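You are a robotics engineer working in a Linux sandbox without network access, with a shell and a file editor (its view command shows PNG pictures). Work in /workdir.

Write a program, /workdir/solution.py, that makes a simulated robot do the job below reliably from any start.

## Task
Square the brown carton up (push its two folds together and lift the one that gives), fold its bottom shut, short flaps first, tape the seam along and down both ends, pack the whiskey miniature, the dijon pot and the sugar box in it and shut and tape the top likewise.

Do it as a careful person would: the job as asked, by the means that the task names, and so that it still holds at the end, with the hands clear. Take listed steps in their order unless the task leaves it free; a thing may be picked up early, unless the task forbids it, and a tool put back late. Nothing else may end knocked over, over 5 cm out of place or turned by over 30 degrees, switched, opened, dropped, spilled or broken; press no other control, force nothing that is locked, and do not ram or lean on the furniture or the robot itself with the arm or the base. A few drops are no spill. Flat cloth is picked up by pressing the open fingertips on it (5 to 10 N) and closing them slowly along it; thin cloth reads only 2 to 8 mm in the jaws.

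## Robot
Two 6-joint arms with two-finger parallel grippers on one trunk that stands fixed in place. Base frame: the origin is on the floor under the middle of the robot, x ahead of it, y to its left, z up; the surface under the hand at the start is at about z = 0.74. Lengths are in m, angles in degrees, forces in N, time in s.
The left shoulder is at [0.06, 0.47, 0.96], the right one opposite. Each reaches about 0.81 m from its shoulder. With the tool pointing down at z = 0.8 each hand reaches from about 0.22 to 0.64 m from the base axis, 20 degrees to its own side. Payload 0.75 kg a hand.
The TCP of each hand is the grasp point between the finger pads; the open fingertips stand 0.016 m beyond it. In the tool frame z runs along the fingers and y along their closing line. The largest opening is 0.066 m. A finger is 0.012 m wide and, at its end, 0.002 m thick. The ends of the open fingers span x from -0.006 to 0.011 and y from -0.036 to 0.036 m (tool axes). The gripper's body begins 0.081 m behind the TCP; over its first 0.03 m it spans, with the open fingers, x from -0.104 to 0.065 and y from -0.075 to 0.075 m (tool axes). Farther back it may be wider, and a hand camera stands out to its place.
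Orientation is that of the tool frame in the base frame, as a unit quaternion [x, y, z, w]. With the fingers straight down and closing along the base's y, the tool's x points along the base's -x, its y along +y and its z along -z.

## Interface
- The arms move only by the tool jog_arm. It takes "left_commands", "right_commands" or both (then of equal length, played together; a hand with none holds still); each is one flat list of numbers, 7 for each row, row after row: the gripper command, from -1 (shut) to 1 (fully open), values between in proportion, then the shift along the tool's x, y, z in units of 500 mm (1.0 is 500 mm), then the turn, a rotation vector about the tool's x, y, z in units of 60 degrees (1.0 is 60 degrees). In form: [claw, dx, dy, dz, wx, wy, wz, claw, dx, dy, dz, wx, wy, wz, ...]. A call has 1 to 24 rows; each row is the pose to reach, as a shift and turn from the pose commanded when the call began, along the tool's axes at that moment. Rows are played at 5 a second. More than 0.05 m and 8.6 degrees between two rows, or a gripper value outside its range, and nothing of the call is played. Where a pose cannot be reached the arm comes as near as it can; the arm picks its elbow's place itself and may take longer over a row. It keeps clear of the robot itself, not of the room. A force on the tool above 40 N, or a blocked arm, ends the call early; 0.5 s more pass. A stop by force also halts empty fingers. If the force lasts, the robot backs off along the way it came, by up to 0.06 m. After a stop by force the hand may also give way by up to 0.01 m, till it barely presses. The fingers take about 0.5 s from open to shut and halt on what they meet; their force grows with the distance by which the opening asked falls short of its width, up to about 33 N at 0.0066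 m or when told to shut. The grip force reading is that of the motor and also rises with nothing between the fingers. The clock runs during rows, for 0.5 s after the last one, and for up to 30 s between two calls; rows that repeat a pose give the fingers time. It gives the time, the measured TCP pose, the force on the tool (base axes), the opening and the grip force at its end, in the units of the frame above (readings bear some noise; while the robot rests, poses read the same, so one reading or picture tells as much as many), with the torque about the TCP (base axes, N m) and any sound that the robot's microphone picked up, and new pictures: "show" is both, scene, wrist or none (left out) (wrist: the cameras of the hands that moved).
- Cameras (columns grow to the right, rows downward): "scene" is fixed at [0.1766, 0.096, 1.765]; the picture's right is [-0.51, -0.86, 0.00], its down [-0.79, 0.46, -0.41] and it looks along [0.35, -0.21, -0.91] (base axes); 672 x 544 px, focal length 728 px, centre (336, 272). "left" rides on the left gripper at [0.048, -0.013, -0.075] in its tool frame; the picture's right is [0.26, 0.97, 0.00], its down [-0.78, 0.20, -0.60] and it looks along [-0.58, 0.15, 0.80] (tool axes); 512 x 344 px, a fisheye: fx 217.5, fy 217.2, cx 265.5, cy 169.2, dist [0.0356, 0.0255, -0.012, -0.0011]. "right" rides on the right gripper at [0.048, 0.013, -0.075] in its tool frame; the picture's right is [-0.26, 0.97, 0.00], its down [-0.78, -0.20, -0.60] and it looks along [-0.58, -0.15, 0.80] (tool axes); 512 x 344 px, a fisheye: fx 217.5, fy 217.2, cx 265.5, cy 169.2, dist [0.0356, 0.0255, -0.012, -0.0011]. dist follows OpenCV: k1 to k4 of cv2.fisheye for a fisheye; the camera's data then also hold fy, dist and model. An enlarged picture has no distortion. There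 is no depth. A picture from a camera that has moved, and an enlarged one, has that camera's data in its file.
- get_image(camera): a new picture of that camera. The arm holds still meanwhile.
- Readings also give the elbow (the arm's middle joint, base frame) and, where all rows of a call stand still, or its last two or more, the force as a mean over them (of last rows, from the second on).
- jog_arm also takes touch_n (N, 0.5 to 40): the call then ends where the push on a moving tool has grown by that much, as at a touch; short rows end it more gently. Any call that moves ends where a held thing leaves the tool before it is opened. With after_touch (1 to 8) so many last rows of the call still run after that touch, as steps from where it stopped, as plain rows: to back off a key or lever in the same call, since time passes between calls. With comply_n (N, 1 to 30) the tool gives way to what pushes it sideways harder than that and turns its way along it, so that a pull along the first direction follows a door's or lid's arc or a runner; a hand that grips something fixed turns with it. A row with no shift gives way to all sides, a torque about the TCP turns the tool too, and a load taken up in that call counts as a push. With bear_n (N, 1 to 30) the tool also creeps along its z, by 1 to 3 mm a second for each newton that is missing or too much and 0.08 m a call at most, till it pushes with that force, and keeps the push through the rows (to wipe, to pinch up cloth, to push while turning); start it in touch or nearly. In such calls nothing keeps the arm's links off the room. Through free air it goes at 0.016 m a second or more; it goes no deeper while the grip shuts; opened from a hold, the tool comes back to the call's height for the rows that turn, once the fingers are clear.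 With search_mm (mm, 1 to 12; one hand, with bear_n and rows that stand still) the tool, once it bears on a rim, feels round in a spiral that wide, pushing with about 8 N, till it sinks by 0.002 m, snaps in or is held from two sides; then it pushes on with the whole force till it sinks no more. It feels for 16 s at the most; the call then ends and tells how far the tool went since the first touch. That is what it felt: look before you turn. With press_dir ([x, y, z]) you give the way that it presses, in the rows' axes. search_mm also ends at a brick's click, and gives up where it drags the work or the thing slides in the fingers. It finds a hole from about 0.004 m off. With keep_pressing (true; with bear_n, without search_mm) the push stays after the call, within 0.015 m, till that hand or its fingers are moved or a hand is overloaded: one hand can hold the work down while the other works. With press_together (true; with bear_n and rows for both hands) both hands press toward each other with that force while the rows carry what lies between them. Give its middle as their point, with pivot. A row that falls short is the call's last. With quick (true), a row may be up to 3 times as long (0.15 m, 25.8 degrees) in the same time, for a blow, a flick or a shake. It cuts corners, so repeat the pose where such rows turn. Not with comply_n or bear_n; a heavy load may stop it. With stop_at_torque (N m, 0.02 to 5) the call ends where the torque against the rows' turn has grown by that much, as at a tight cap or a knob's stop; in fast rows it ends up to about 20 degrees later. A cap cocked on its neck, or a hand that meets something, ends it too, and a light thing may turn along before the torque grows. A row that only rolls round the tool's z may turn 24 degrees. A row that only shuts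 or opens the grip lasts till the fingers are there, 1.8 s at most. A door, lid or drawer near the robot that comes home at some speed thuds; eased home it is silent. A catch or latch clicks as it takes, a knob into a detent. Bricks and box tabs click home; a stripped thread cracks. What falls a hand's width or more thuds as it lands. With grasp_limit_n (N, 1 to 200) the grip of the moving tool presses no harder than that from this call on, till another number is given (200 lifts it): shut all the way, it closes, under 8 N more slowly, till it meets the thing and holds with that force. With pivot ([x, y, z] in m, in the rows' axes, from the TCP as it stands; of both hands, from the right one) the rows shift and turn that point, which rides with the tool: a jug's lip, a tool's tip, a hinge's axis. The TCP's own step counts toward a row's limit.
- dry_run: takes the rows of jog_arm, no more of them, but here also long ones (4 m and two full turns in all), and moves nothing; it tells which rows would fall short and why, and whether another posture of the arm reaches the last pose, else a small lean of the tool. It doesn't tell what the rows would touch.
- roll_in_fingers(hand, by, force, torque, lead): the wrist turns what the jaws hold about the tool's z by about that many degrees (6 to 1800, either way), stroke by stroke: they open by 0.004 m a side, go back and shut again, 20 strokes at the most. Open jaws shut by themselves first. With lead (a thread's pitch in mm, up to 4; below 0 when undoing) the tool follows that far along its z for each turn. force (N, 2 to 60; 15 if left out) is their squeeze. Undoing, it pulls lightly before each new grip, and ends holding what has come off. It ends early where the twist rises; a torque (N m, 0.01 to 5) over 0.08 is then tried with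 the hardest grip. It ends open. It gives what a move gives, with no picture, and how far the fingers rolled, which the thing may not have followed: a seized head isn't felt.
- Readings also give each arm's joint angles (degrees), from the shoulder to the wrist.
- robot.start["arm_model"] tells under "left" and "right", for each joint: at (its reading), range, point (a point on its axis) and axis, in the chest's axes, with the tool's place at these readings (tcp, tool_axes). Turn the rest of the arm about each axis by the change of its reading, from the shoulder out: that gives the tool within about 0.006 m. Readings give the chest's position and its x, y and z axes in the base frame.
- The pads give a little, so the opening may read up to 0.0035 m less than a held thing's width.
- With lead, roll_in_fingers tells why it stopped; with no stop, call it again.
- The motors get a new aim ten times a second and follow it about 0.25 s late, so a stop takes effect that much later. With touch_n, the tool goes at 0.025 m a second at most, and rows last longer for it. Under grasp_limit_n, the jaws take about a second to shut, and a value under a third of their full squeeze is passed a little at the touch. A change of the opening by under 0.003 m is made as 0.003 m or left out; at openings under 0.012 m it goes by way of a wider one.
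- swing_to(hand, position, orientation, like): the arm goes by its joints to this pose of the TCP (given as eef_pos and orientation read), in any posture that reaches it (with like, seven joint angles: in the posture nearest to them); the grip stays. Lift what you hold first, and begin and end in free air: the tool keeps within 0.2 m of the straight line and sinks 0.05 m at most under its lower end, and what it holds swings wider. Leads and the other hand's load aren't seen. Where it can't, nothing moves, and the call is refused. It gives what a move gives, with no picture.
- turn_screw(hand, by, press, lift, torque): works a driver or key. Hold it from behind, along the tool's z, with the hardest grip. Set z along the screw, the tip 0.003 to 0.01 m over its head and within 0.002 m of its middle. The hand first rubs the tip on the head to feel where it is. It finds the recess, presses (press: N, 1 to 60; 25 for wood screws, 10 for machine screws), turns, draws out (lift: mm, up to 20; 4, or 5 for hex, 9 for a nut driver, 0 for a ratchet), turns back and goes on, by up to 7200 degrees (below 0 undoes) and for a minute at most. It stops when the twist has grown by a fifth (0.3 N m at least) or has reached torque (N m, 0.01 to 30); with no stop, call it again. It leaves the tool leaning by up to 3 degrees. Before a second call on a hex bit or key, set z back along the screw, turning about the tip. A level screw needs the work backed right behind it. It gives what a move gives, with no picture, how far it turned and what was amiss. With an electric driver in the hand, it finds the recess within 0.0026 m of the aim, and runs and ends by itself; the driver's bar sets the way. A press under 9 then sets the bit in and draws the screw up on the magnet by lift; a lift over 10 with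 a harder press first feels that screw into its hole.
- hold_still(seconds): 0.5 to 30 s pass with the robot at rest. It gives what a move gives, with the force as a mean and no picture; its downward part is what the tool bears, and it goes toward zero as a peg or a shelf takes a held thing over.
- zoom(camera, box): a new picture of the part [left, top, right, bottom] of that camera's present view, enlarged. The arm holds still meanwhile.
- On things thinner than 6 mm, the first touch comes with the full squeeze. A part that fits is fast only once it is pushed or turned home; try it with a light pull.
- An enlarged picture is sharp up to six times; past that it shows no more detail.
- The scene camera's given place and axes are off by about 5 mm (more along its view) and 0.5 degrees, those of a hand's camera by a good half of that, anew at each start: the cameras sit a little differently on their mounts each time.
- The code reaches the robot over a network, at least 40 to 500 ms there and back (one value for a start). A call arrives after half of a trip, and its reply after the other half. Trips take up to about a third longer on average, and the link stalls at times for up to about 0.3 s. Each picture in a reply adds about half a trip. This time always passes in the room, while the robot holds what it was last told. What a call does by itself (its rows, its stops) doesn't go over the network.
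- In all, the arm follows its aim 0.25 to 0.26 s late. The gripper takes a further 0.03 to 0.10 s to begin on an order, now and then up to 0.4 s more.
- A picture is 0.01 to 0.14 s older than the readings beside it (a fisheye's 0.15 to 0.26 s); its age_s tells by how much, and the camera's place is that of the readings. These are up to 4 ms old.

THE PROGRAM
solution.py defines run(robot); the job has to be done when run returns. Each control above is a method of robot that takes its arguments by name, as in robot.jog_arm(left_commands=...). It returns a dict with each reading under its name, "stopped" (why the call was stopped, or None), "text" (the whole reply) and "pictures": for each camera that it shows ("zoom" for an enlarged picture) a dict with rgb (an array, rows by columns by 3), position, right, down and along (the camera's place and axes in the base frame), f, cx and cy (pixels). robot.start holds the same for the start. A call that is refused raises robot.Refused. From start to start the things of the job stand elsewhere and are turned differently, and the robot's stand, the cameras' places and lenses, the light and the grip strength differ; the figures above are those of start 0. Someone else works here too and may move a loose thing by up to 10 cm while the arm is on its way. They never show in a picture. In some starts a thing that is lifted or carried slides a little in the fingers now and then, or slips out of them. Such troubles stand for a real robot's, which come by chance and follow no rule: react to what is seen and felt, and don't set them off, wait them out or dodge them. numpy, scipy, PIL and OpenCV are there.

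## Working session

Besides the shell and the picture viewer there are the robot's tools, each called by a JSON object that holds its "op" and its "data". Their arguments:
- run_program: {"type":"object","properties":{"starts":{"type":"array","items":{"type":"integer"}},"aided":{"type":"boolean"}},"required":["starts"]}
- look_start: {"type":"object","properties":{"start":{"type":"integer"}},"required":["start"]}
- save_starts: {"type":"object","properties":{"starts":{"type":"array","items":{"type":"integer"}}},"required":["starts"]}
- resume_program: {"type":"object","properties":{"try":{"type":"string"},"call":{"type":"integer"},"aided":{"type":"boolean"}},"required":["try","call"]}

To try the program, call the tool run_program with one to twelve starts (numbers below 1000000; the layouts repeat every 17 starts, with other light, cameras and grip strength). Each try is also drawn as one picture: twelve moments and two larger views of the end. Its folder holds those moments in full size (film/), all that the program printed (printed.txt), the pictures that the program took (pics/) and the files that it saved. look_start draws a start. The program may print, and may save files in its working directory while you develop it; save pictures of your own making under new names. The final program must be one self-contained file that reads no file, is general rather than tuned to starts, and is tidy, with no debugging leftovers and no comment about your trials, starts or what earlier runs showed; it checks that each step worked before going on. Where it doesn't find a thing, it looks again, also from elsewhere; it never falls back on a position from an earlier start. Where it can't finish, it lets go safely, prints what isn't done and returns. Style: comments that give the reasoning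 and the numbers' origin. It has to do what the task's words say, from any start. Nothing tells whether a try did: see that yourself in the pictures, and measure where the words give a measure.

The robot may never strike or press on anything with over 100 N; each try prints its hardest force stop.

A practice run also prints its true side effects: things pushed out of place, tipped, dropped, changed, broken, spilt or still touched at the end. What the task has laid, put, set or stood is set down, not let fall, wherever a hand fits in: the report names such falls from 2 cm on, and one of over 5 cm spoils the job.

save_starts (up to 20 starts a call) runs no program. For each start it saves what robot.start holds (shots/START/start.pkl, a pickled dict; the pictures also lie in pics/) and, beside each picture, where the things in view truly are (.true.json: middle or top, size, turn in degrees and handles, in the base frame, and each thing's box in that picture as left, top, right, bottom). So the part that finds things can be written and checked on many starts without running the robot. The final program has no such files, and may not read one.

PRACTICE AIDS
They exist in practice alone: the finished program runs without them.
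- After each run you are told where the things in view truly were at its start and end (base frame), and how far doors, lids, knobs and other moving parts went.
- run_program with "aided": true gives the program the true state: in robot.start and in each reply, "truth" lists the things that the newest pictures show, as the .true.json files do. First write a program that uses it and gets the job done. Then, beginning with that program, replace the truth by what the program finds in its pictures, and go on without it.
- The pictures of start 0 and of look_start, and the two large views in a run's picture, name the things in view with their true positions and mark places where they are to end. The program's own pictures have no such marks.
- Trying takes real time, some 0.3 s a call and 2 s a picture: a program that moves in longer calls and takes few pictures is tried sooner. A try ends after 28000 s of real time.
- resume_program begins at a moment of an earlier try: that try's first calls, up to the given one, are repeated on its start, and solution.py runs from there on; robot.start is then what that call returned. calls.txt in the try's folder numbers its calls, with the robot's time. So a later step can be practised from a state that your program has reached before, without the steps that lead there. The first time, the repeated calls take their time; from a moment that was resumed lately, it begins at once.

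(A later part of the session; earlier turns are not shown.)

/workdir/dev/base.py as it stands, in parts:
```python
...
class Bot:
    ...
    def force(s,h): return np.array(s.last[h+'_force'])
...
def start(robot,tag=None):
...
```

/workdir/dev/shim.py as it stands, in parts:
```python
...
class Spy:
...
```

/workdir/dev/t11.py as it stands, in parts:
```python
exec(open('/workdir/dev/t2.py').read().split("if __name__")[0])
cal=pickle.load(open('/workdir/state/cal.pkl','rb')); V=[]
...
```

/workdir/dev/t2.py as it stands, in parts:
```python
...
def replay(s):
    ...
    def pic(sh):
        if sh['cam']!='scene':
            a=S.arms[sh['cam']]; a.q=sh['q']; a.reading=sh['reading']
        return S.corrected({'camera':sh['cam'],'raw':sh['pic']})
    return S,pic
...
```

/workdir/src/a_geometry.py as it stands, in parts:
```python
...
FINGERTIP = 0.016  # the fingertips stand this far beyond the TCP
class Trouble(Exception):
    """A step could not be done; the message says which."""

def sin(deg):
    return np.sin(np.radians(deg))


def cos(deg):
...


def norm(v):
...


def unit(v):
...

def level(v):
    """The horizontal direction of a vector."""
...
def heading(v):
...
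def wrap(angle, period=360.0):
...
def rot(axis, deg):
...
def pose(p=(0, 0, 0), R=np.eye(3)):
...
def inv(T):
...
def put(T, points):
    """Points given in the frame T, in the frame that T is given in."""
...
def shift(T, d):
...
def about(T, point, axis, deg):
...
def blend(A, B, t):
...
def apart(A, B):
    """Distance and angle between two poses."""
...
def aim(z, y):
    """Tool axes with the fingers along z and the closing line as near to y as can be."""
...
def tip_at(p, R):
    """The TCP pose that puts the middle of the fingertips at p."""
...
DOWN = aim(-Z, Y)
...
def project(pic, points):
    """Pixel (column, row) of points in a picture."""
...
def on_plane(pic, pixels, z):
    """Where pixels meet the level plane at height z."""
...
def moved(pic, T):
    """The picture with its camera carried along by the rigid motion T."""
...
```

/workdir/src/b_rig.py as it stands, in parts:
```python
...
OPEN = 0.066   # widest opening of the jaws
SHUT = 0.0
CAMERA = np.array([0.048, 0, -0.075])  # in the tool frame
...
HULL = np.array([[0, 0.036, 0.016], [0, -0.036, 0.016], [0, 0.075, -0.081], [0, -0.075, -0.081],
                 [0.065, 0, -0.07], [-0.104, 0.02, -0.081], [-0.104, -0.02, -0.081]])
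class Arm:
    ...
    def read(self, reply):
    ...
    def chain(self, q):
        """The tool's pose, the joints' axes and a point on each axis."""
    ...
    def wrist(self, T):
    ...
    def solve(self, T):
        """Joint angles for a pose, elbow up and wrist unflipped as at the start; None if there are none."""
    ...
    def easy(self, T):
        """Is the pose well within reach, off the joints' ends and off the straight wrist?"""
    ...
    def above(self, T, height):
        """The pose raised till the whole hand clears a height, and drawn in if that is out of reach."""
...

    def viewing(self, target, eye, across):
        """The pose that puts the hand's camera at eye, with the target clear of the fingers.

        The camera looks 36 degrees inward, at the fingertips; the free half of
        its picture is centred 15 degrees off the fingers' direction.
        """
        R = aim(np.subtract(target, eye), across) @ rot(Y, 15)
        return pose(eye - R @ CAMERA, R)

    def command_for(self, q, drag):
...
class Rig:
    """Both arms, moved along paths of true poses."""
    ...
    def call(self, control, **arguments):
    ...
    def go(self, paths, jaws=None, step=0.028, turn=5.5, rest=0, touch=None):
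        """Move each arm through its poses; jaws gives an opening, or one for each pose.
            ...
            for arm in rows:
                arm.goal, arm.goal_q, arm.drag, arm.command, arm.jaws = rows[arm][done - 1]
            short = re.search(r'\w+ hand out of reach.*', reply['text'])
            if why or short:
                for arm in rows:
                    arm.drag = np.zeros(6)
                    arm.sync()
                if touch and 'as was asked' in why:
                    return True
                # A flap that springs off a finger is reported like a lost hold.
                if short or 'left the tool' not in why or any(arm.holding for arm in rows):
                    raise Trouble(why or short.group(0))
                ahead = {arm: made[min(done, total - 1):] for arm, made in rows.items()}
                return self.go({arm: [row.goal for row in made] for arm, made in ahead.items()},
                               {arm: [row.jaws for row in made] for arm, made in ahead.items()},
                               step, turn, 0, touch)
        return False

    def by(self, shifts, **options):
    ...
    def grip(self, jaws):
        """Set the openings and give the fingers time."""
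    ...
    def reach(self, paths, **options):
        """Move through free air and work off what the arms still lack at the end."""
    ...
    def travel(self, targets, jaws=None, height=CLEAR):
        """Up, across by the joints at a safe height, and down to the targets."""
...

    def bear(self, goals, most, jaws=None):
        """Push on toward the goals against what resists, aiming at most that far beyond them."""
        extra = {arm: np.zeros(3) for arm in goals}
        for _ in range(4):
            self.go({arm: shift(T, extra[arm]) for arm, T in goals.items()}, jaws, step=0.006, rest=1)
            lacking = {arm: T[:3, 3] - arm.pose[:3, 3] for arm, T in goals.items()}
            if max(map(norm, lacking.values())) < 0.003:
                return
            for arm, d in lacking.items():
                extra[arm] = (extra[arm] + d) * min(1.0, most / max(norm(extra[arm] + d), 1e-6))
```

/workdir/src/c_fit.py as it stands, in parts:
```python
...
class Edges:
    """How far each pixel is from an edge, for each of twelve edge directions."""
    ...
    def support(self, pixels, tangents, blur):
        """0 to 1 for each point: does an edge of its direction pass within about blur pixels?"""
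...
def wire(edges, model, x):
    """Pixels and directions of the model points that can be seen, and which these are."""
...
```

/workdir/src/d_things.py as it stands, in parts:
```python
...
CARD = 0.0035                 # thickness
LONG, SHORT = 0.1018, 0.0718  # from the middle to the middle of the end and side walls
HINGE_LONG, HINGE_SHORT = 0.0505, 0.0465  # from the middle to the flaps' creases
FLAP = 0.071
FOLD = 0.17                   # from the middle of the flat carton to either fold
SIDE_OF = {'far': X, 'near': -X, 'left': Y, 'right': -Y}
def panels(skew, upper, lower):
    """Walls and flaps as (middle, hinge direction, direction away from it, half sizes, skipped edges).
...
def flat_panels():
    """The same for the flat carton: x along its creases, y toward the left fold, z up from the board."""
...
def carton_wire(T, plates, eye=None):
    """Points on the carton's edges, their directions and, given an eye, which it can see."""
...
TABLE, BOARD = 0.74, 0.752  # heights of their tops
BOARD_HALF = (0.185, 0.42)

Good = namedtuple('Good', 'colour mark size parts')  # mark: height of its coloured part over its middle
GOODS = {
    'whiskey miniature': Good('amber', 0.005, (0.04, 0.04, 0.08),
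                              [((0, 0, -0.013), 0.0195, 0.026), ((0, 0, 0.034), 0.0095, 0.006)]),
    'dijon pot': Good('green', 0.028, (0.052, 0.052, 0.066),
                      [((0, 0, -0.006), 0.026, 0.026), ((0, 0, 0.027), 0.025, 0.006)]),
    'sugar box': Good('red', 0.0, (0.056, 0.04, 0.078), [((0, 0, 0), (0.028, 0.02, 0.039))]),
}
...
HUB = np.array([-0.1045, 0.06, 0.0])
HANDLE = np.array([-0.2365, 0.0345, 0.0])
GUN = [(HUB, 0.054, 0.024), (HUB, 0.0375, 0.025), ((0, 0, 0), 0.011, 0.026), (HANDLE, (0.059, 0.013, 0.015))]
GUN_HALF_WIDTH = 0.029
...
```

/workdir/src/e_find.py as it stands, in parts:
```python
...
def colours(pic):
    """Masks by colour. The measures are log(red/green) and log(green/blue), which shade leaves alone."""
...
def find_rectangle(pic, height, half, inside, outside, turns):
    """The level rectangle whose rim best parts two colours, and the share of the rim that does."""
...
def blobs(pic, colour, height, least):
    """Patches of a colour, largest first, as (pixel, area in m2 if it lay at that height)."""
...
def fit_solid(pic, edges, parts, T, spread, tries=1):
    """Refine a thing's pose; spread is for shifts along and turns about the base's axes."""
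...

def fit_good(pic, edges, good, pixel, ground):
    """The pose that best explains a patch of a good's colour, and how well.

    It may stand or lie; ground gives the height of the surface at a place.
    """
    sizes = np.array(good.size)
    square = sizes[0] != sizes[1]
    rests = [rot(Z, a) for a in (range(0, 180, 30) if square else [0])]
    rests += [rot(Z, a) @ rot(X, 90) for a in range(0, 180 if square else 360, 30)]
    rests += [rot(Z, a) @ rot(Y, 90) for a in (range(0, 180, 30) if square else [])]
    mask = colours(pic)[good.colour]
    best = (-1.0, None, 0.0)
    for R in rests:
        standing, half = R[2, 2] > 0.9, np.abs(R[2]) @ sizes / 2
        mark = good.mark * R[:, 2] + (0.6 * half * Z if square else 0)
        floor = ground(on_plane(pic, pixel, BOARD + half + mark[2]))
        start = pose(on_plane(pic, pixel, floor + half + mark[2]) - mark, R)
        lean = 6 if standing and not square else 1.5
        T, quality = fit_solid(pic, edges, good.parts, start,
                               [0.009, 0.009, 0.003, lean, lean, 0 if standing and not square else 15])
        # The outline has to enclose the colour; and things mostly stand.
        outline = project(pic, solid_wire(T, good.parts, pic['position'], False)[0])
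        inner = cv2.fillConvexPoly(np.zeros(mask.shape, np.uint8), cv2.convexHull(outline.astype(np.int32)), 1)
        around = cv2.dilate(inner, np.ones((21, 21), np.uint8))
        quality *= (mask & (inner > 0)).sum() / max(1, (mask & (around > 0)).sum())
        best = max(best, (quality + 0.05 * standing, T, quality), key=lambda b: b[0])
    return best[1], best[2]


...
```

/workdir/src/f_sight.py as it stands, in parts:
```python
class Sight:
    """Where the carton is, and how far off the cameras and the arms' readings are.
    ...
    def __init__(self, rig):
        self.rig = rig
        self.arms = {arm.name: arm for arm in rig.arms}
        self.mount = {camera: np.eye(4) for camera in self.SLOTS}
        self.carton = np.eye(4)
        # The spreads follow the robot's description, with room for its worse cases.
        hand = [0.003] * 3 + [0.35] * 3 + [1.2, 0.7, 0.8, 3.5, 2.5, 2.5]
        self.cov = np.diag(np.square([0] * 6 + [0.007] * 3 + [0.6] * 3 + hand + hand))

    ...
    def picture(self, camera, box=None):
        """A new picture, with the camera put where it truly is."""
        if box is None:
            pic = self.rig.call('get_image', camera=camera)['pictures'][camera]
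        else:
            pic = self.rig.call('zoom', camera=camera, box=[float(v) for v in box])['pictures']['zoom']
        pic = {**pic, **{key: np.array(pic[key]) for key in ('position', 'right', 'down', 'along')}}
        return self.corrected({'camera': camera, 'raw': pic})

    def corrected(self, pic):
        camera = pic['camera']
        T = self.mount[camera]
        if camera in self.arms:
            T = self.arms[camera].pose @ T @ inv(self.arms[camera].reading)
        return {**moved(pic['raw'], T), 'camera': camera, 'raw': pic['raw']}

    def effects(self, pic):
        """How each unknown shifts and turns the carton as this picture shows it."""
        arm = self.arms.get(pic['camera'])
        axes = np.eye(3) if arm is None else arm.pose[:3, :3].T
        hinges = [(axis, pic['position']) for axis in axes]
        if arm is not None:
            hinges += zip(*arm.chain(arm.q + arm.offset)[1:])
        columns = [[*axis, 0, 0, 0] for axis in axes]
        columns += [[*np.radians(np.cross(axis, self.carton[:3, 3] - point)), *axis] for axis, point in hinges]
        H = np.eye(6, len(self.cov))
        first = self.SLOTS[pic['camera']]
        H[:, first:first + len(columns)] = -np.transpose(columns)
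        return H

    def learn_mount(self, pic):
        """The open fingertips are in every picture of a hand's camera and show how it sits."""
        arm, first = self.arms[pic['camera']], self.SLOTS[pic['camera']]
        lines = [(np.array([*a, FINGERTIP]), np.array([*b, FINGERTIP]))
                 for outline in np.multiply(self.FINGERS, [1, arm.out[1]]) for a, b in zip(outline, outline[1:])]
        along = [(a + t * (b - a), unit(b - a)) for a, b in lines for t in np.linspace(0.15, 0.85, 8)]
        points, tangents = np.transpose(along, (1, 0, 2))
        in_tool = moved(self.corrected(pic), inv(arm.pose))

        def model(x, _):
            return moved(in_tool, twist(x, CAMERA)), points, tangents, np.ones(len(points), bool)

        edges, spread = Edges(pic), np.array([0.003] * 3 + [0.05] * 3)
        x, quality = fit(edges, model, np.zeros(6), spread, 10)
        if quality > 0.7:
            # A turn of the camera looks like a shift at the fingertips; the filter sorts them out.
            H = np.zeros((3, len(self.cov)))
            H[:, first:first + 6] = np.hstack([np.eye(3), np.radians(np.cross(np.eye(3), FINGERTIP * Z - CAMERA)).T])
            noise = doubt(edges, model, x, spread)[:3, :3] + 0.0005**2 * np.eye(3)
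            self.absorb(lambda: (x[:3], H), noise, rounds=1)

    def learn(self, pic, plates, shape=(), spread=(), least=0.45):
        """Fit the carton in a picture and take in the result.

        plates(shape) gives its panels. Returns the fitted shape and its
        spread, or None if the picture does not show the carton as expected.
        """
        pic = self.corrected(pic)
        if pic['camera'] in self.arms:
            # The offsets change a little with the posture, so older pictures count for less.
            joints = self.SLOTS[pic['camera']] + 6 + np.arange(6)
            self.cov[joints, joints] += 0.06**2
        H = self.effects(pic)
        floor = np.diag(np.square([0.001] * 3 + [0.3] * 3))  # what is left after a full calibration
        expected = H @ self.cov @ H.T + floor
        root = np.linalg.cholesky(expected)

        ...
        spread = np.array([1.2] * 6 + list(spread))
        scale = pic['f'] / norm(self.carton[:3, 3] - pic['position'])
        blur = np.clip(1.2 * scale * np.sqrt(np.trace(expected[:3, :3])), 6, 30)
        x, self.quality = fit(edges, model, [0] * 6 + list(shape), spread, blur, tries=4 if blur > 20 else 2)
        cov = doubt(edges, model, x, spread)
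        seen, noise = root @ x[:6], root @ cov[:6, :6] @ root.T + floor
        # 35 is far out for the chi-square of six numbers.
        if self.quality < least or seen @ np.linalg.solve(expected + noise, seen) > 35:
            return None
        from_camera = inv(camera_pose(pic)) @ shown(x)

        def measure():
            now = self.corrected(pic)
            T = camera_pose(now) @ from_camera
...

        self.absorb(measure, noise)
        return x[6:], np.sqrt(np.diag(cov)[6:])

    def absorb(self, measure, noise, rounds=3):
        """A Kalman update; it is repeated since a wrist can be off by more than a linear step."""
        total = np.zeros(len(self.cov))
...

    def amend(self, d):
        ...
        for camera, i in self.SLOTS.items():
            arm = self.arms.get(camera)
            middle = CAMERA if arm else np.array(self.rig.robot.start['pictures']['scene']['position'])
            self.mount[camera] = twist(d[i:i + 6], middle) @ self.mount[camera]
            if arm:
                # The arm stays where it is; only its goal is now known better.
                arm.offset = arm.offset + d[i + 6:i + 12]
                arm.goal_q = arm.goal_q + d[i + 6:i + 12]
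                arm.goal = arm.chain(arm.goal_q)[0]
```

```bash
cd /workdir; python3 - <<'E'
p='/workdir/src/d_things.py'; s=open(p).read()
s=s.replace("HANDLE = np.array([-0.2365, 0.0345, 0.0])","HANDLE = np.array([-0.23, 0.033, 0.0])").replace("(0.059, 0.013, 0.015)","(0.061, 0.0105, 0.015)")
s=s.replace("[((0, 0, -0.006), 0.026, 0.026), ((0, 0, 0.027), 0.025, 0.006)]","[((0, 0, -0.006), 0.025, 0.026), ((0, 0, 0.027), 0.0258, 0.006)]")
s=s.replace("Good = namedtuple('Good', 'colour mark size parts')  # mark: height of its coloured part over its middle","# mark and grip: how far over its middle the coloured part is, and where the fingers take it\nGood = namedtuple('Good', 'colour mark grip size parts')")
s=s.replace("'amber', 0.005,","'amber', 0.005, 0.005,").replace("'green', 0.028,","'green', 0.028, 0.018,").replace("'red', 0.0,","'red', 0.0, 0.02,")
open(p,'w').write(s)
p='/workdir/src/e_find.py'; s=open(p).read()
s=s.replace('''def fit_good(pic, edges, good, pixel, ground):
    """The pose that best explains a patch of a good's colour, and how well.

    It may stand or lie; ground gives the height of the surface at a place.
    """''','''def past_rim(board, p):
    """How far a place lies outside the board; below zero on it."""
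    return (np.abs(put(inv(board), p))[:2] - BOARD_HALF).max()


def fit_good(pic, edges, good, pixel, board):
    """The pose, standing or lying, that best explains a patch of a good's colour, and how well."""''')
s=s.replace('''        floor = ground(on_plane(pic, pixel, BOARD + half + mark[2]))
''','''        past = past_rim(board, on_plane(pic, pixel, BOARD + half + mark[2]) - mark)
        floor = np.interp(past, [-0.008, 0.012], [BOARD, TABLE])
''')
s=s.replace("        lean = 6 if standing and not square else 1.5\n","        lean = 8 if -0.005 < past < 0.035 else 0.5  # it may lean on the board's rim\n")
open(p,'w').write(s)
p='/workdir/src/f_sight.py'; s=open(p).read()
s=s.replace('''        return self.corrected({'camera': camera, 'raw': pic})

    def corrected(self, pic):
        camera = pic['camera']
        T = self.mount[camera]
        if camera in self.arms:
            T = self.arms[camera].pose @ T @ inv(self.arms[camera].reading)
        return {**moved(pic['raw'], T), 'camera': camera, 'raw': pic['raw']}
''','''        arm = self.arms.get(camera)
        return self.corrected({'camera': camera, 'raw': pic, **({'q': arm.q, 'reading': arm.reading} if arm else {})})

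    def corrected(self, pic):
        T, arm = self.mount[pic['camera']], self.arms.get(pic['camera'])
        if arm:
            pic = {**pic, 'chain': arm.chain(pic['q'] + arm.offset)}
            T = pic['chain'][0] @ T @ inv(pic['reading'])
        return {**pic, **moved(pic['raw'], T)}
''')
s=s.replace('''        arm = self.arms.get(pic['camera'])
        axes = np.eye(3) if arm is None else arm.pose[:3, :3].T
        hinges = [(axis, pic['position']) for axis in axes]
        if arm is not None:
            hinges += zip(*arm.chain(arm.q + arm.offset)[1:])
''','''        tool, *joints = pic.get('chain', (np.eye(4), [], []))
        axes = tool[:3, :3].T
        hinges = [(axis, pic['position']) for axis in axes] + list(zip(*joints))
''')
s=s.replace("inv(arm.pose))","inv(self.corrected(pic)['chain'][0]))").replace("        in_tool = moved(self.corrected(pic), inv(self.corrected(pic)['chain'][0]))","        pic = self.corrected(pic)\n        in_tool = moved(pic, inv(pic['chain'][0]))")
s=s.replace('''        plates(shape) gives its panels. Returns the fitted shape and its
        spread, or None if the picture does not show the carton as expected.''','''        plates(shape) gives its panels; the shape is fitted along, within its
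        spread. False if the picture does not show the carton as expected.''')
s=s.replace("            return None\n        from_camera","            return False\n        from_camera").replace("        return x[6:], np.sqrt(np.diag(cov)[6:])\n","        return True\n")
s=s.replace('''    def absorb(self''','''    def agreement(self, views, T, plates):
        """How much of such a carton's outline lies on edges, less how much does not; views are (picture, edges)."""
        total = 0.0
        for pic, edges in views:
            pixels, tangents, _ = wire(edges, lambda *_: (pic, *carton_wire(T, plates, pic['position'])), None)
            total += (edges.support(pixels, tangents, 2.5) - 0.45).sum()
        return total

    def search(self, pic, plates):
        """Look for the carton within 0.12 m of where it should be, at any slant."""
        edges, best = Edges(pic, colours(pic)['brown']), (-1.0, self.carton)
        steps = np.mgrid[-0.12:0.121:0.004, -0.12:0.121:0.004, :1].reshape(3, -1).T
        for turn in range(-44, 45, 4):
            T = about(self.carton, self.carton[:3, 3], Z, turn)
            points, tangents, seen = carton_wire(T, plates, pic['position'])
            points, tangents = points[seen][::2], tangents[seen][::2]
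            score = edges.support(project(pic, points + steps[:, None]),
                                  project(pic, points + 0.001 * tangents) - project(pic, points), 2.5).mean(1)
            best = max(best, (score.max(), shift(T, steps[score.argmax()])), key=lambda b: b[0])
        return best[1]

    def absorb(self''')
open(p,'w').write(s)
p='/workdir/dev/t2.py'; s=open(p).read()
s=s.replace("""        if sh['cam']!='scene':
            a=S.arms[sh['cam']]; a.q=sh['q']; a.reading=sh['reading']
        return S.corrected({'camera':sh['cam'],'raw':sh['pic']})""","""        return S.corrected({'camera':sh['cam'],'raw':sh['pic'],'q':sh['q'],'reading':sh['reading']})""")
open(p,'w').write(s)
p='/workdir/src/b_rig.py'; s=open(p).read()
s=s.replace('''    def viewing(self, target, eye, across):
        """The pose that puts the hand's camera at eye, with the target clear of the fingers.

        The camera looks 36 degrees inward, at the fingertips; the free half of
        its picture is centred 15 degrees off the fingers' direction.
        """
        R = aim(np.subtract(target, eye), across) @ rot(Y, 15)
        return pose(eye - R @ CAMERA, R)
''','''    def viewing(self, target, offset, spin=0):
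        """A pose to look at a target from that far off it, or from nearer the shoulder if need be.

        The camera looks 36 degrees inward, at the fingertips; the free half of
        its picture is centred 15 degrees off the fingers' direction.
        """
        eye = np.add(target, offset)
        for _ in range(40):
            R = aim(target - eye, rot(Z, spin) @ Y) @ rot(Y, 15)
            T = pose(eye - R @ CAMERA, R)
            if self.easy(T):
                return T
            eye = eye + 0.01 * level(self.shoulder - eye) * np.sign(norm(self.wrist(T)) - 0.4)
        raise Trouble(f'the {self.name} hand cannot look at {np.round(target, 2)}')
''')
s=s.replace('''    def bear(self''','''    def feel(self, goals, force=6):
        """Move toward the goals till a hand meets something; False if none does.

        The joints' friction reads as a force when a move begins, so the first 4 mm go unwatched.
        """
        self.go({arm: blend(arm.goal, T, 0.004 / max(apart(arm.goal, T)[0], 0.004)) for arm, T in goals.items()})
        return self.go(goals, step=0.004, touch=force)

    def bear(self''')
open(p,'w').write(s)
E
cat > src/g_bench.py <<'E'


# ---------------------------------------------------------------------------
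# The bench: what lies where, and looking after it
# ---------------------------------------------------------------------------

class Bench:
    """The robot with its picture of the board and the carton."""

    # Out of the scene camera's way. The left hand stays in front of its shoulder: a wall is beyond.
    REST = {'left': pose([0.28, 0.45, 1.1], DOWN), 'right': pose([0.25, -0.72, 1.1], rot(Z, -30) @ DOWN)}

    def __init__(self, robot):
        self.rig = Rig(robot)
        self.left, self.right = self.arms = self.rig.arms
        self.sight = Sight(self.rig)
        self.board = None
        self.flat = True
        self.skew = 0.0
        self.upper, self.lower = dict.fromkeys(SIDE_OF, 0.0), 0.0  # the flaps' angles

    @property
    def carton(self):
        """The carton's pose; the small tilt that it has, or seems to have, is left out."""
        T = self.sight.carton
        return pose(T[:3, 3], rot(Z, heading(T[:3, 0])) @ (np.eye(3) if T[2, 2] > 0.7 else rot(X, 90)))

    def plates(self, shape=None):
        if self.flat:
            return flat_panels()
        skew, *upper = [self.skew, *self.upper.values()] if shape is None else shape
        return panels(skew, upper, [self.lower] * 4)

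    def place(self, y, z):
        """The place to work at: in easy reach, on the board, and with room for the gun before the leaflet."""
        bx, by = self.board[:2, 3]
        return np.array([np.clip(0.41, bx - 0.075, bx + 0.02), min(y, by + BOARD_HALF[1] - 0.095), z])

    def rest(self, *arms):
        self.rig.travel({arm: self.REST[arm.name] for arm in arms or self.arms})

    def overviews(self):
        """Pictures of the whole bench: the scene camera's, then the hands' from on high."""
        self.rest()
        yield self.sight.picture('scene')
        for arm, y in ((self.right, -0.25), (self.left, -0.1), (self.right, -0.1)):
            self.rig.travel({arm: arm.viewing(np.array([0.42, y, BOARD]), 0.42 * Z + 0.08 * arm.out)})
            yield self.sight.picture(arm.name)
            self.rest(arm)

    def find_flat(self):
        """Find the board and the flat carton on it afresh."""
        for pic in self.overviews():
            board, on_rim = find_rectangle(pic, BOARD, BOARD_HALF, 'grey', 'brown', range(-6, 7, 2))
            flat, on_edge = find_rectangle(pic, BOARD + 0.008, (HINGE_LONG + FLAP, FOLD), 'brown', 'grey',
                                           range(-45, 46, 3))
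            self.sight.expect(shift(flat, -0.008 * Z), [0.015, 0.015, 0.0007], [0.2, 0.2, 2.5])
            if on_rim > 0.25 and on_edge > 0.35 and self.sight.learn(pic, self.plates):
                self.board = board
                return
        raise Trouble('the flat carton is not to be seen on the board')

    def calibrate(self):
        """Each hand looks at the flat carton in four postures; that tells the errors of its readings."""
        for _ in range(3):
            self.find_flat()
            before, pics = self.sight.carton, []
            for arm in self.arms:
                for side, back, up, spin in ((0.1, 0.05, 0.3, 0), (0.16, -0.03, 0.28, 60),
                                             (0.06, 0.12, 0.27, -45), (0.22, 0.1, 0.3, 20)):
                    view = arm.viewing(before[:3, 3], side * arm.out - back * X + up * Z, -spin * arm.out[1])
                    self.rig.travel({arm: view}, {arm: OPEN}, height=0.9)
                    pics.append(self.sight.picture(arm.name))
                self.rest(arm)
            # A carton that was moved meanwhile would be taken for an error of the arm.
            self.find_flat()
            if apart(before, self.sight.carton)[0] > 0.012:
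                continue
            for pic in pics[::2]:
                self.sight.learn_mount(pic)
            taken = [pic['camera'] for pic in pics if self.sight.learn(pic, self.plates)]
            if min(taken.count(arm.name) for arm in self.arms) >= 2:
                return self.find_flat()
        raise Trouble("the hands' cameras do not agree on where the carton is")

    def expect(self, T, by=0.008, turn=3.0):
        """The carton has been put at about T."""
        self.sight.expect(T, [by, by, 0.0007 if self.flat else 0.002], [0.2, 0.2, turn] if self.flat else [1, 1, turn])

    def glance(self, cameras, swing=8):
        """Take in pictures from where the cameras are; returns those that show the carton as expected."""
        shape, spread = ([], []) if self.flat else ([self.skew, *self.upper.values()], [3] + [swing] * 4)
        pics = [self.sight.picture(camera) for camera in cameras]
        return [pic for pic in pics if self.sight.learn(pic, self.plates, shape, spread)]

    def inspect(self, *arms):
        """Look at the carton from both sides, and measure its place, its skew and its flaps."""
        arms = arms or self.arms
        for attempt in range(3):
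            middle = self.carton[:3, 3] + 0.03 * Z
            self.rig.travel({arm: arm.viewing(middle, 0.16 * arm.out + (0.06 * attempt - 0.05) * X + 0.25 * Z)
                             for arm in arms}, dict.fromkeys(arms, OPEN))
            self.expect(self.sight.carton, 0.008 * (1 + attempt))
            pics = self.glance([arm.name for arm in arms] + ['scene'], swing=12)
            if sum(pic['camera'] != 'scene' for pic in pics) >= (len(arms) if attempt == 0 else 1):
                return self.measure(pics)
            pic = self.sight.picture(arms[0].name)
            if attempt == 0:
                self.rest(*arms)
                pic = self.sight.picture('scene')
            self.expect(self.sight.search(pic, self.plates()))
        raise Trouble('the carton is not to be seen as it should be')

    def measure(self, pics):
        """Try each flap through its whole swing, and the skew, against the pictures."""
        views = [(pic, Edges(pic, colours(pic)['brown'])) for pic in map(self.sight.corrected, pics)]
        if not self.flat:
            shape = [self.skew, *self.upper.values()]
            for i, values in enumerate([self.skew + np.arange(-12, 13)] + [np.arange(-120, 131, 3)] * 4):
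                # Where the pictures tell little, what was expected decides.
                shape[i] = max(values, key=lambda v: self.sight.agreement(
                    views, self.sight.carton, self.plates(shape[:i] + [v] + shape[i + 1:])) - 0.05 * abs(v - shape[i]))
            self.skew, self.upper = shape[0], dict(zip(SIDE_OF, shape[1:]))
        return [pic for pic, _ in views]
E
cat > src/h_goods.py <<'E'


# ---------------------------------------------------------------------------
# The goods: the left hand sets them aside, and later packs them
# ---------------------------------------------------------------------------

class Goods:
    # In front of the left shoulder, beyond the hands that turn the carton, and far enough apart for the fingers.
    ASIDE = [(0.31, 0.46), (0.43, 0.46), (0.55, 0.46)]
    LOW = 0.87  # a hand above this height passes over the goods

    def __init__(self, bench):
        self.bench, self.rig, self.sight, self.arm = bench, bench.rig, bench.sight, bench.left
        self.at = {}  # where each was last seen or put

    def spot(self, name, pic, near):
        """The good's pose in a picture, or None; patches of its colour are tried from the nearest on."""
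        good, edges = GOODS[name], Edges(pic)
        patches = [pixel for pixel, _ in blobs(pic, good.colour, BOARD + 0.04, 0.00012)]
        patches.sort(key=lambda pixel: norm(on_plane(pic, pixel, BOARD + 0.04) - near))
        for pixel in patches[:3]:
            if norm(on_plane(pic, pixel, BOARD + 0.04) - near) < 0.4:
                T, quality = fit_good(pic, edges, good, pixel, self.bench.board)
                if quality > 0.5:
                    return T
        return None

    def find(self, name, height=LOW):
        """Look from right above where the good should be; failing that, all over the left of the bench."""
        places = [self.at[name][:3, 3]] if name in self.at else []
        places += [np.array([x, y, BOARD + 0.04]) for y in (0.1, 0.35, -0.1) for x in (0.33, 0.52)]
        for place in places:
            for _ in range(3):
                away = level(place - self.arm.shoulder)
                view = self.arm.viewing(place, (height - 0.64) * Z - 0.05 * away, heading(away))
                self.rig.travel({self.arm: view}, {self.arm: OPEN}, height)
                T = self.spot(name, self.sight.picture('left'), place)
                if T is None:
                    break
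                self.at[name] = T
                if norm((T[:3, 3] - place)[:2]) < 0.04:
                    return T
                place = T[:3, 3]
        raise Trouble(f'the {name} is not to be found')

    def clear(self, T, name, floor):
        """Can the open hand be at T: within reach, off the ground, the wall and the other goods?"""
        fingers = [[x, s * y, z] for s in (1, -1) for x, y, z in ((0, 0.046, -0.01), (0, 0.056, -0.035), (0, 0.066, -0.06))]
        points = put(T, np.vstack([HULL, fingers, [[0, 0, -0.1], [0, 0, -0.15], [0, 0, -0.2]]]))
        beside = [(np.hypot(*(points - P[:3, 3])[:, :2].T) < 0.042) & (points[:, 2] < P[2, 3] + 0.06)
                  for other, P in self.at.items() if other != name]
        return (points[:, 2].min() > floor + 0.003 and points[:, 1].max() < 0.6 and not np.any(beside)
                and self.arm.easy(T) and self.arm.solve(self.hover(T)) is not None)

    @staticmethod
    def hover(T):
        """Where the hand waits with its fingertips just over the good."""
        return shift(T, 0.055 * Z - 0.015 * T[:3, 2])

    def grasps(self, name, tilts):
        """The ways to take a good, as (pose, width). The hand tilts about its closing line only."""
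        good, T = GOODS[name], self.at[name]
        R, middle = T[:3, :3], T[:3, 3]
        square, standing = good.size[0] != good.size[1], R[2, 2] > 0.8
        if square:
            lines = [(s * R[:, k], good.size[k]) for k in (0, 1) for s in (1, -1) if abs(R[2, k]) < 0.5]
        elif standing:
            lines = [(R @ rot(Z, a) @ X, good.size[0]) for a in range(0, 360, 20)]
        else:
            lines = [(s * level(np.cross(R[:, 2], Z)), good.size[0]) for s in (1, -1)]
        up = R[:, 2] if standing else Z
        point = middle + good.grip * up if standing else middle + 0.004 * Z
        floor = middle[2] - np.abs(R[2]) @ good.size / 2
        found = [(pose(point, aim(-up, line) @ rot(Y, tilt)), width) for line, width in lines for tilt in tilts]
        return [(G, width) for G, width in found if self.clear(G, name, max(floor, TABLE))]

    def carry(self, name, G, width, Q, height):
        """Take a good at G and set it down at Q. False if it has moved or slipped and has to be found again."""
        arm, rig, T = self.arm, self.rig, self.at[name]
        rig.travel({arm: self.hover(G)}, {arm: OPEN}, min(height, self.LOW))
        # A last look from close by, since someone may have moved it.
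        pic = self.sight.picture('left')
        now, quality = fit_solid(pic, Edges(pic), GOODS[name].parts, T, [0.004, 0.004, 0.002, 0.5, 0.5, 0.5], tries=2)
        if quality < 0.4:
            return False
        G = shift(G, (now - T)[:3, 3] * [1, 1, 0])
        rig.reach({arm: self.hover(G)})
        if rig.feel({arm: G}, 12) and apart(arm.pose, G)[0] > 0.008:
            rig.go({arm: self.hover(G)})
            return False
        rig.grip({arm: SHUT})
        held = lambda: width - 0.008 < arm.opening < width + 0.005
        if not held():
            rig.grip({arm: OPEN})
            rig.go({arm: self.hover(G)})
            return False
        arm.holding, arm.load = name, (1.0, np.zeros(3))
        try:
            rig.travel({arm: shift(Q, 0.025 * Z)}, height=height)
            if not held():
                raise Slipped(name)
            rig.feel({arm: shift(Q, -0.015 * Z)}, 5)
        except Slipped:
            self.at[name] = pose([*arm.pose[:2, 3], BOARD + 0.04])
            return False
        finally:
            if not held():
                arm.holding, arm.load = None, (0.0, np.zeros(3))
        arm.holding, arm.load = None, (0.0, np.zeros(3))
        rig.grip({arm: min(OPEN, arm.opening + 0.014)})
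        self.at[name] = arm.pose @ inv(G) @ now
        rig.go({arm: arm.above(arm.goal, height)}, step=0.015)
        return True

    def set_aside(self):
        """Stand the goods in a row on the left, the nearest first: the carton needs the room."""
        self.bench.rest()
        pic = self.sight.picture('scene')
        for name in GOODS:
            T = self.spot(name, pic, put(self.bench.board, [0, 0.35, 0.04]))
            self.at[name] = self.find(name) if T is None else T
        order = sorted(GOODS, key=lambda name: norm(self.at[name][:3, 3] - self.arm.shoulder))
        for name, place in zip(order, self.ASIDE):
            self.stand(name, place)

    def stand(self, name, place, height=LOW):
        """Bring a good to a place on the table, upright."""
        good = GOODS[name]
        for _ in range(6):
            T = self.find(name, height)
            standing = T[2, 2] > 0.8
            if standing and norm(T[:2, 3] - place) < 0.03:
                return
            targets = [(0, pose([*place, TABLE + good.size[2] / 2], rot(Z, a))) for a in range(0, 360, 20)]
            if not standing:
                # If it cannot be stood up from where it lies, it is first laid down the right way round.
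                lying = TABLE + np.abs(T[2, :3]) @ good.size / 2
                targets += [(200 + abs(a) / 2, pose([*place, lying], rot(Z, a + 90 - heading(T[:3, 2])) @ T[:3, :3]))
                            for a in range(-60, 61, 20)]
            plans = []
            for G, width in self.grasps(name, range(-50, 51, 10)):
                for cost, target in targets:
                    Q = target @ inv(T) @ G
                    tilts = np.degrees(np.arccos(np.clip([-G[2, 2], -Q[2, 2]], -1, 1)))
                    plans.append((cost + tilts.max() + tilts.sum() / 4 + 1200 * width + 0.1 * apart(G, Q)[1]
                                  + 0.1 * apart(G, self.arm.pose)[1], G, width, Q))
            plan = next((plan for plan in sorted(plans, key=lambda p: p[0]) if self.clear(plan[3], name, TABLE)), None)
            if plan is None:
                raise Trouble(f'the hand cannot get at the {name}')
            self.carry(name, *plan[1:], height)
        raise Trouble(f'the {name} could not be stood aside')
E
cat > src/i_erect.py <<'E'


# ---------------------------------------------------------------------------
# Squaring the carton up and turning it
# ---------------------------------------------------------------------------

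LYING = 0.0735  # height of the carton's middle over the board: on a long wall,
ON_FLAPS = HINGE_LONG + FLAP  # on the ends of its open flaps,
ON_BOTTOM = 0.054  # and on its shut bottom


def slanted(arm, tilt):
    """Tool axes that point down and in from the arm's own side, closing along y."""
    return rot(X, -arm.out[1] * tilt) @ DOWN


def touch_down(bench, arm, T, depth=0.03):
    """From the pose T down till the fingertips meet something; returns their height there."""
    bench.rig.reach({arm: T})
    if not bench.rig.feel({arm: shift(T, -depth * Z)}):
        raise Trouble(f'the {arm.name} hand felt nothing under it')
    return put(arm.pose, FINGERTIP * Z)[2]


def draw_in(bench):
    """Slide the flat carton, under a fingertip, to where both hands reach its folds."""
    rig, arm = bench.rig, bench.right
    for _ in range(4):
        bench.find_flat()
        # The long wall that lies on the board stays put in squaring; it is 0.07 m left of the middle.
        way = bench.place(min(-0.11, bench.board[1, 3] + 0.2), BOARD) - bench.carton[:3, 3]
        if norm(way[:2]) < 0.03:
            return
        T = tip_at(put(bench.carton, [0, 0, 0.028]) + 0.03 * level(way), slanted(arm, 20))
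        rig.travel({arm: shift(T, 0.03 * Z)}, {arm: SHUT}, Goods.LOW)
        touch_down(bench, arm, T)
        rig.by({arm: -0.001 * Z})
        rig.by({arm: way * [1, 1, 0]}, step=0.015)
        rig.by({arm: 0.05 * Z})
    raise Trouble('the flat carton does not slide to the middle')


def square_up(bench):
    """Push the folds together, lift the right one, which gives, and bend the creases past square."""
    for _ in range(4):
        if bench.flat:
            draw_in(bench)
            bench.inspect()
            if not open_out(bench):
                continue
        else:
            overbend(bench, 46 + (0 if bench.skew > 0 else -12))
        bench.inspect()
        if abs(bench.skew) <= 8:
            return
    raise Trouble('the carton does not stay square')


def open_out(bench):
    rig, left, right, F = bench.rig, bench.left, bench.right, bench.carton

    def at(arm, y, z, tilt=35):
        return F @ tip_at([0, y, z], slanted(arm, tilt))

    # Shut fingers, since one alone wedges itself into the fold.
    spots = {left: FOLD + 0.012, right: -FOLD - 0.015}
    rig.travel({arm: at(arm, y, 0.05) for arm, y in spots.items()}, dict.fromkeys(spots, SHUT), Goods.LOW)
    ground = {arm: touch_down(bench, arm, at(arm, y, 0.022), 0.04) - BOARD for arm, y in spots.items()}
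    rig.go({left: at(left, spots[left], ground[left] - 0.001)})
    # The right fold is 4 to 13 mm over the board. The arms are soft: 55 mm of push make about 15 N.
    z = ground[right] + 0.008
    rig.reach({right: at(right, -FOLD - 0.015, z + 0.004)})
    rig.reach({right: at(right, -FOLD - 0.005, z)})
    rig.go({right: at(right, -FOLD + 0.055, z)}, step=0.006)
    rig.by({right: 0.022 * Z}, step=0.004)

    def rising(angle):
        """The fold swings up about the short wall's lower crease; the push eases off as it goes."""
        y = -FOLD + np.interp(angle, [10, 30], [0.055, 0.04]) + 0.14 * (1 - cos(angle))
        return at(right, y, z - 0.003 + 0.14 * sin(angle), np.interp(angle, [20, 80], [35, 45]))

    def lifting(angle):
        """The left fold, swinging up about the other end of the long wall."""
        y = spots[left] - 0.2 * (1 - cos(angle))
        return at(left, y, ground[left] + 0.2 * sin(angle), np.interp(angle, [0, 20], [35, 45]))

    rig.go({right: [rising(angle) for angle in (20, 35, 50, 65, 80)]}, step=0.008)
    # The creases spring back by 45 degrees, so the carton is folded on by that much the other way.
    angles = (10, 25, 35, 42, 46)
    rig.go({left: [lifting(a) for a in angles], right: [rising(min(88, 80 + a / 3)) for a in angles]}, step=0.008)
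    rig.go({left: [lifting(a) for a in (40, 30, 20, 10)]}, step=0.008)
    rig.go({left: shift(lifting(2), 0.005 * Y), right: shift(rising(84), -0.01 * Y)}, step=0.008)
    rig.by({arm: 0.04 * arm.out + 0.02 * Z for arm in bench.arms}, step=0.008)
    bench.flat, bench.skew = False, 3.0
    bench.expect(F @ pose([0, 0.078, LYING], rot(Z, -90) @ rot(X, 90)))
    return True


def clamping(bench, middle, roll, lift, gap, yaw=0.0):
    """Both hands with their fingertips toward each other, gap off the middle, the wrists lifted a little."""
    poses = {}
    for arm in bench.arms:
        R = rot(X, arm.out[1] * lift) @ rot(Y, roll) @ aim(-arm.out, arm.out[1] * X)
        poses[arm] = pose(middle, rot(Z, yaw)) @ tip_at(gap * arm.out, R)
    return poses


def turn_between(bench, start, yaw, half, squeeze, rolls, high, end):
    """Carry the carton from start to end between two walls' middles, and roll it on the way.

    Two fingertips on one side and one on the other keep it from spinning. At
    the board the wrists are lifted by 12 degrees, for the cameras to clear it.
    """
    rig, gap = bench.rig, half - squeeze
    first, last = rolls[0], rolls[-1]
    rig.travel(clamping(bench, start + 0.06 * Z, first, 25, half + 0.06, yaw), {bench.left: OPEN, bench.right: SHUT})
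    rig.reach(clamping(bench, start, first, 12, half + 0.02, yaw))
    rig.go(clamping(bench, start, first, 12, gap, yaw), step=0.004)
    up = np.array([*end[:2], high])
    way = [clamping(bench, start + 0.03 * Z, first, 10, gap, yaw)] + [clamping(bench, up, r, 0, gap) for r in rolls]
    lift = 12 if end[2] < 0.85 else 0
    way.append(clamping(bench, end + 0.012 * Z, last, lift, gap))
    rig.go({arm: [poses[arm] for poses in way] for arm in bench.arms}, step=0.012)
    rig.go(clamping(bench, end - 0.002 * Z, last, lift, gap), step=0.004)
    rig.go(clamping(bench, end, last, lift, half + 0.045), step=0.008)


def stand_on_flaps(bench):
    """Stand the carton on its top flaps, bottom up."""
    B, end = bench.carton, bench.place(-0.04, BOARD + ON_FLAPS)
    turn_between(bench, B[:3, 3], heading(B[:3, 0]) + 90, LONG + CARD / 2, 0.008, (0, 30, 60, 90), end[2] + 0.05, end)
    bench.expect(pose(end, rot(Z, -90)))
    bench.inspect()
E
python3 - <<'E'
p='/workdir/src/a_geometry.py'; s=open(p).read()
s=s.replace('''def sin(deg)''','''class Slipped(Trouble):
    """What a hand held has left it."""


def sin(deg)''')
open(p,'w').write(s)
p='/workdir/src/b_rig.py'; s=open(p).read()
s=s.replace('''                # A flap that springs off a finger is reported like a lost hold.
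                if short or 'left the tool' not in why or any(arm.holding for arm in rows):
                    raise Trouble(why or short.group(0))
''','''                if short or 'left the tool' not in why:
                    raise Trouble(why or short.group(0))
                # A flap that springs off a finger is reported like a lost hold.
                for arm in rows:
                    if arm.holding and arm.opening < 0.012:
                        raise Slipped(f'the {arm.holding} slipped out of the fingers')
''')
open(p,'w').write(s)
E
cat >> dev/shim.py <<'E'

def box_true(T):
    g=lambda k:np.array(T[k]['centre'])
    walls={'left':'left wall','right':'right wall','back':'back wall','front':'brown carton'}
    have={k:g(v) for k,v in walls.items() if v in T}
    if 'left' in have and 'right' in have: return (have['left']+have['right'])/2, unit(have['left']-have['right'])
    if 'back' in have and 'front' in have and 'back wall' in T:
        ez=-np.array(T['back wall']['axis']); return (have['back']+have['front'])/2, np.cross(unit(have['back']-have['front']),ez)
    return None,None
SPY=None
def note(tag=''):
    if not SPY.fresh: return print(' ',tag,'#',SPY.n)
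    c,ex=box_true(SPY.fresh); B=JOB.bench.sight.carton
    e='' if c is None else f"true {c.round(3)} yaw {wrap(heading(ex),180):.1f} err {((B[:3,3]-c)*1e3).round(0)} {wrap(heading(B[:3,0])-heading(ex),180):.1f}"
    print(' ',tag,'#',SPY.n,e,SPY.angles())
def peek(tag='',cam='scene'):
    SPY.get_image(camera=cam); note(tag)
def hand(arm,tag=''):
    print(' ',tag,arm.name[0],'p',arm.pose[:3,3].round(3),'lag',((arm.pose-arm.goal)[:3,3]*1e3).round(0),'F',arm.force.round(0),'o',arm.opening)
_learn=Sight.learn
def learn(self,pic,*a,**k):
    r=_learn(self,pic,*a,**k); QS.append(f"{pic['camera'][0]}{self.quality:.2f}{'' if r else '!'}"); return r
Sight.learn=learn; QS=[]
_inspect=Bench.inspect
def inspect_(self,*a,**k):
    QS.clear()
    try: return _inspect(self,*a,**k)
    finally: note(f"inspect {' '.join(QS)} skew {self.skew:.0f} {[int(v) for v in self.upper.values()]}")
Bench.inspect=inspect_
class Pick(pickle.Pickler):
    def persistent_id(s,o):
        if isinstance(o,Spy): return ('spy','')
        if isinstance(o,type) and globals().get(o.__name__) is o and o.__module__ not in ('builtins','numpy'): return ('cls',o.__name__)
class Unpick(pickle.Unpickler):
    def persistent_load(s,p): return SPY if p[0]=='spy' else globals()[p[1]]
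def drive(robot,until=99):
    global SPY,JOB
    SPY=Spy(robot); first=0; key=lambda r:f"/workdir/state/job/{r['time_s']:.1f}_{r['left_eef_pos'][0]:.4f}_{r['right_eef_pos'][1]:.4f}.pkl"
    os.makedirs('/workdir/state/job',exist_ok=True)
    if robot.start['time_s']>0:
        JOB,first,SPY.n=Unpick(open(key(robot.start),'rb')).load()
    else: JOB=Job(SPY)
    for i,(name,step) in list(enumerate(JOB.steps()))[first:until]:
        t0=time.time()
        try: step()
        except Trouble as e:
            print('TROUBLE in',name,'#',SPY.n,':',e); peek(); return False
        r=JOB.bench.rig.call('hold_still',seconds=0.5); Pick(open(key(r),'wb')).dump((JOB,i+1,SPY.n))
        print(f"DONE {i} {name[:22]} #{SPY.n} t={r['time_s']:.0f} real {time.time()-t0:.0f}")
    return True
E
cat > src/z_job.py <<'E'


class Job:
    def __init__(self, robot):
        self.bench = Bench(robot)
        self.goods = Goods(self.bench)

    def steps(self):
        bench = self.bench
        return [('finding the carton', bench.calibrate),
                ('setting the goods aside', self.goods.set_aside),
                ('squaring the carton up', lambda: square_up(bench)),
                ('standing it bottom up', lambda: stand_on_flaps(bench))]
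E
python3 - <<'E'
p='/workdir/src/f_sight.py'; s=open(p).read()
s=s.replace("            middle = CAMERA if arm else np.array(self.rig.robot.start['pictures']['scene']['position'])\n","            middle = CAMERA if arm else self.eye\n")
s=s.replace("        self.carton = np.eye(4)\n","        self.eye = np.array(rig.robot.start['pictures']['scene']['position'])\n        self.carton = np.eye(4)\n")
open(p,'w').write(s)
E
cat > dev/go.py <<'E'
def run(robot):
    drive(robot)
E
./build.sh go
```

```text
1513 solution.py
```

{"op": "run_program", "data": {"starts": [17], "aided": true}}

```text
start 17: the program ran to its end; ended at 428 s after 258 calls; force stops 0; side effects: none; picture: runs/059_start17/film.png
truly, at the start (base frame, m): whiskey miniature middle [0.468, 0.252, 0.759], turned 3.0 degrees; brown carton inside top [0.43, -0.153, 0.825], turned -89.0 degrees; dijon pot middle [0.45, 0.055, 0.785], turned -140.0 degrees; sugar box middle [0.632, 0.076, 0.791], turned 143.0 degrees; brown carton front bottom flap middle [0.389, -0.154, 0.754], turned to 0.0 degrees (shut 90.0, open 0.0); brown carton left bottom flap middle [0.392, -0.124, 0.76], turned to 0.0 degrees (shut 90.0, open 0.0); brown carton back bottom flap middle [0.392, -0.294, 0.763], turned to 0.0 degrees (shut 90.0, open 0.0); brown carton left wall middle [0.474, -0.122, 0.76], turned to 2.0 degrees (shut 90.0, open 0.0); brown carton back wall middle [0.478, -0.292, 0.763], turned to 178.0 degrees (shut 90.0, open 0.0); grey packing board middle [0.502, -0.222, 0.746], turned -89.0 degrees; brown carton left top flap middle [0.557, -0.121, 0.76], turned to 0.0 degrees (shut 90.0, open 0.0); brown carton front top flap middle [0.561, -0.151, 0.754], turned to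 0.0 degrees (shut 90.0, open 0.0); brown carton back top flap middle [0.564, -0.291, 0.763], turned to 0.0 degrees (shut 90.0, open 0.0); red tape gun middle [0.507, -0.537, 0.781], turned 1.0 degrees
truly, at the end (base frame, m): brown carton middle [0.358, -0.041, 0.873], turned -90.0 degrees; whiskey miniature middle [0.317, 0.464, 0.78], turned -11.0 degrees; brown carton inside top [0.43, -0.041, 0.918], turned -90.0 degrees; dijon pot middle [0.437, 0.459, 0.773], turned -140.0 degrees; sugar box middle [0.555, 0.457, 0.779], turned 140.0 degrees; brown carton left bottom flap middle [0.43, 0.059, 0.956], turned to 0.0 degrees (shut 90.0, open 0.0); brown carton right bottom flap middle [0.43, -0.145, 0.956], turned to 0.0 degrees (shut 90.0, open 0.0); brown carton front bottom flap middle [0.359, -0.041, 0.96], turned to 0.4 degrees (shut 90.0, open 0.0); brown carton back bottom flap middle [0.502, -0.045, 0.96], turned to 0.0 degrees (shut 90.0, open 0.0); brown carton left wall middle [0.43, 0.059, 0.873], turned to 88.6 degrees (shut 90.0, open 0.0); brown carton right wall middle [0.43, -0.145, 0.873], turned to 88.6 degrees (shut 90.0, open 0.0); brown carton back wall middle [0.502, -0.045, 0.873], turned to 91.4 degrees (shut 90.0, open 0.0); brown carton left top flap middle [0.43, 0.059, 0.791], turned to 0.0 degrees (shut 90.0, open 0.0); brown carton right top flap middle [0.43, -0.145, 0.791], turned to -0.0 degrees (shut 90.0, open 0.0); brown carton front top flap middle [0.359, -0.041, 0.787], turned to 0.3 degrees (shut 90.0, open 0.0); brown carton back top flap middle [0.502, -0.045, 0.787], turned to 0.0 degrees (shut 90.0, open 0.0)
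truly, parts that move: brown carton front bottom flap turns from 90 (shut) to 0 (open) degrees: 0 at the start, 0 to 0.4 on the way, 0.4 at the end; brown carton left bottom flap turns from 90 (shut) to 0 (open) degrees: 0 at the start, 0 to 0 on the way, 0 at the end; brown carton back bottom flap turns from 90 (shut) to 0 (open) degrees: 0 at the start, 0 to 0 on the way, 0 at the end; brown carton left wall turns from 90 (shut) to 0 (open) degrees: 2 at the start, 2 to 135 on the way, 88.6 at the end; brown carton back wall turns from 90 (shut) to 0 (open) degrees: 178 at the start, 45 to 178 on the way, 91.4 at the end; brown carton left top flap turns from 90 (shut) to 0 (open) degrees: 0 at the start, 0 to 0 on the way, 0 at the end; brown carton front top flap turns from 90 (shut) to 0 (open) degrees: 0 at the start, 0 to 0.3 on the way, 0.3 at the end; brown carton back top flap turns from 90 (shut) to 0 (open) degrees: 0 at the start, 0 to 0 on the way, 0 at the end
DONE 0 finding the carton #68 t=106 real 49
DONE 1 setting the goods asid #167 t=269 real 81
  inspect l0.72 r0.73 s0.86 skew 0 [0, 0, 0, 0] # 204  backB=0 backT=0 backW=178 frontB=0 frontT=0 leftB=0 leftT=0 leftW=2
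  inspect l0.81 r0.63 s0.87 skew 5 [-3, 0, 0, 0] # 235 true [ 0.431 -0.071  0.825] yaw 82.7 err [-2.  3. -1.] 0.2 backB=0 backT=0 backW=95 frontB=0 frontT=0 leftB=0 leftT=0 leftW=85 rightB=0 rightT=-0 rightW=85
DONE 2 squaring the carton up #236 t=384 real 64
  inspect l0.70 r0.73 s0.77 skew 2 [0, 0, 0, 0] # 257 true [ 0.43  -0.043  0.873] yaw -90.0 err [-3.  3.  0.] 0.3 backB=0 backT=0 backW=91 frontB=0 frontT=0 leftB=0 leftT=0 leftW=89 rightB=0 rightT=-0 rightW=89
DONE 3 standing it bottom up #258 t=428 real 26
```

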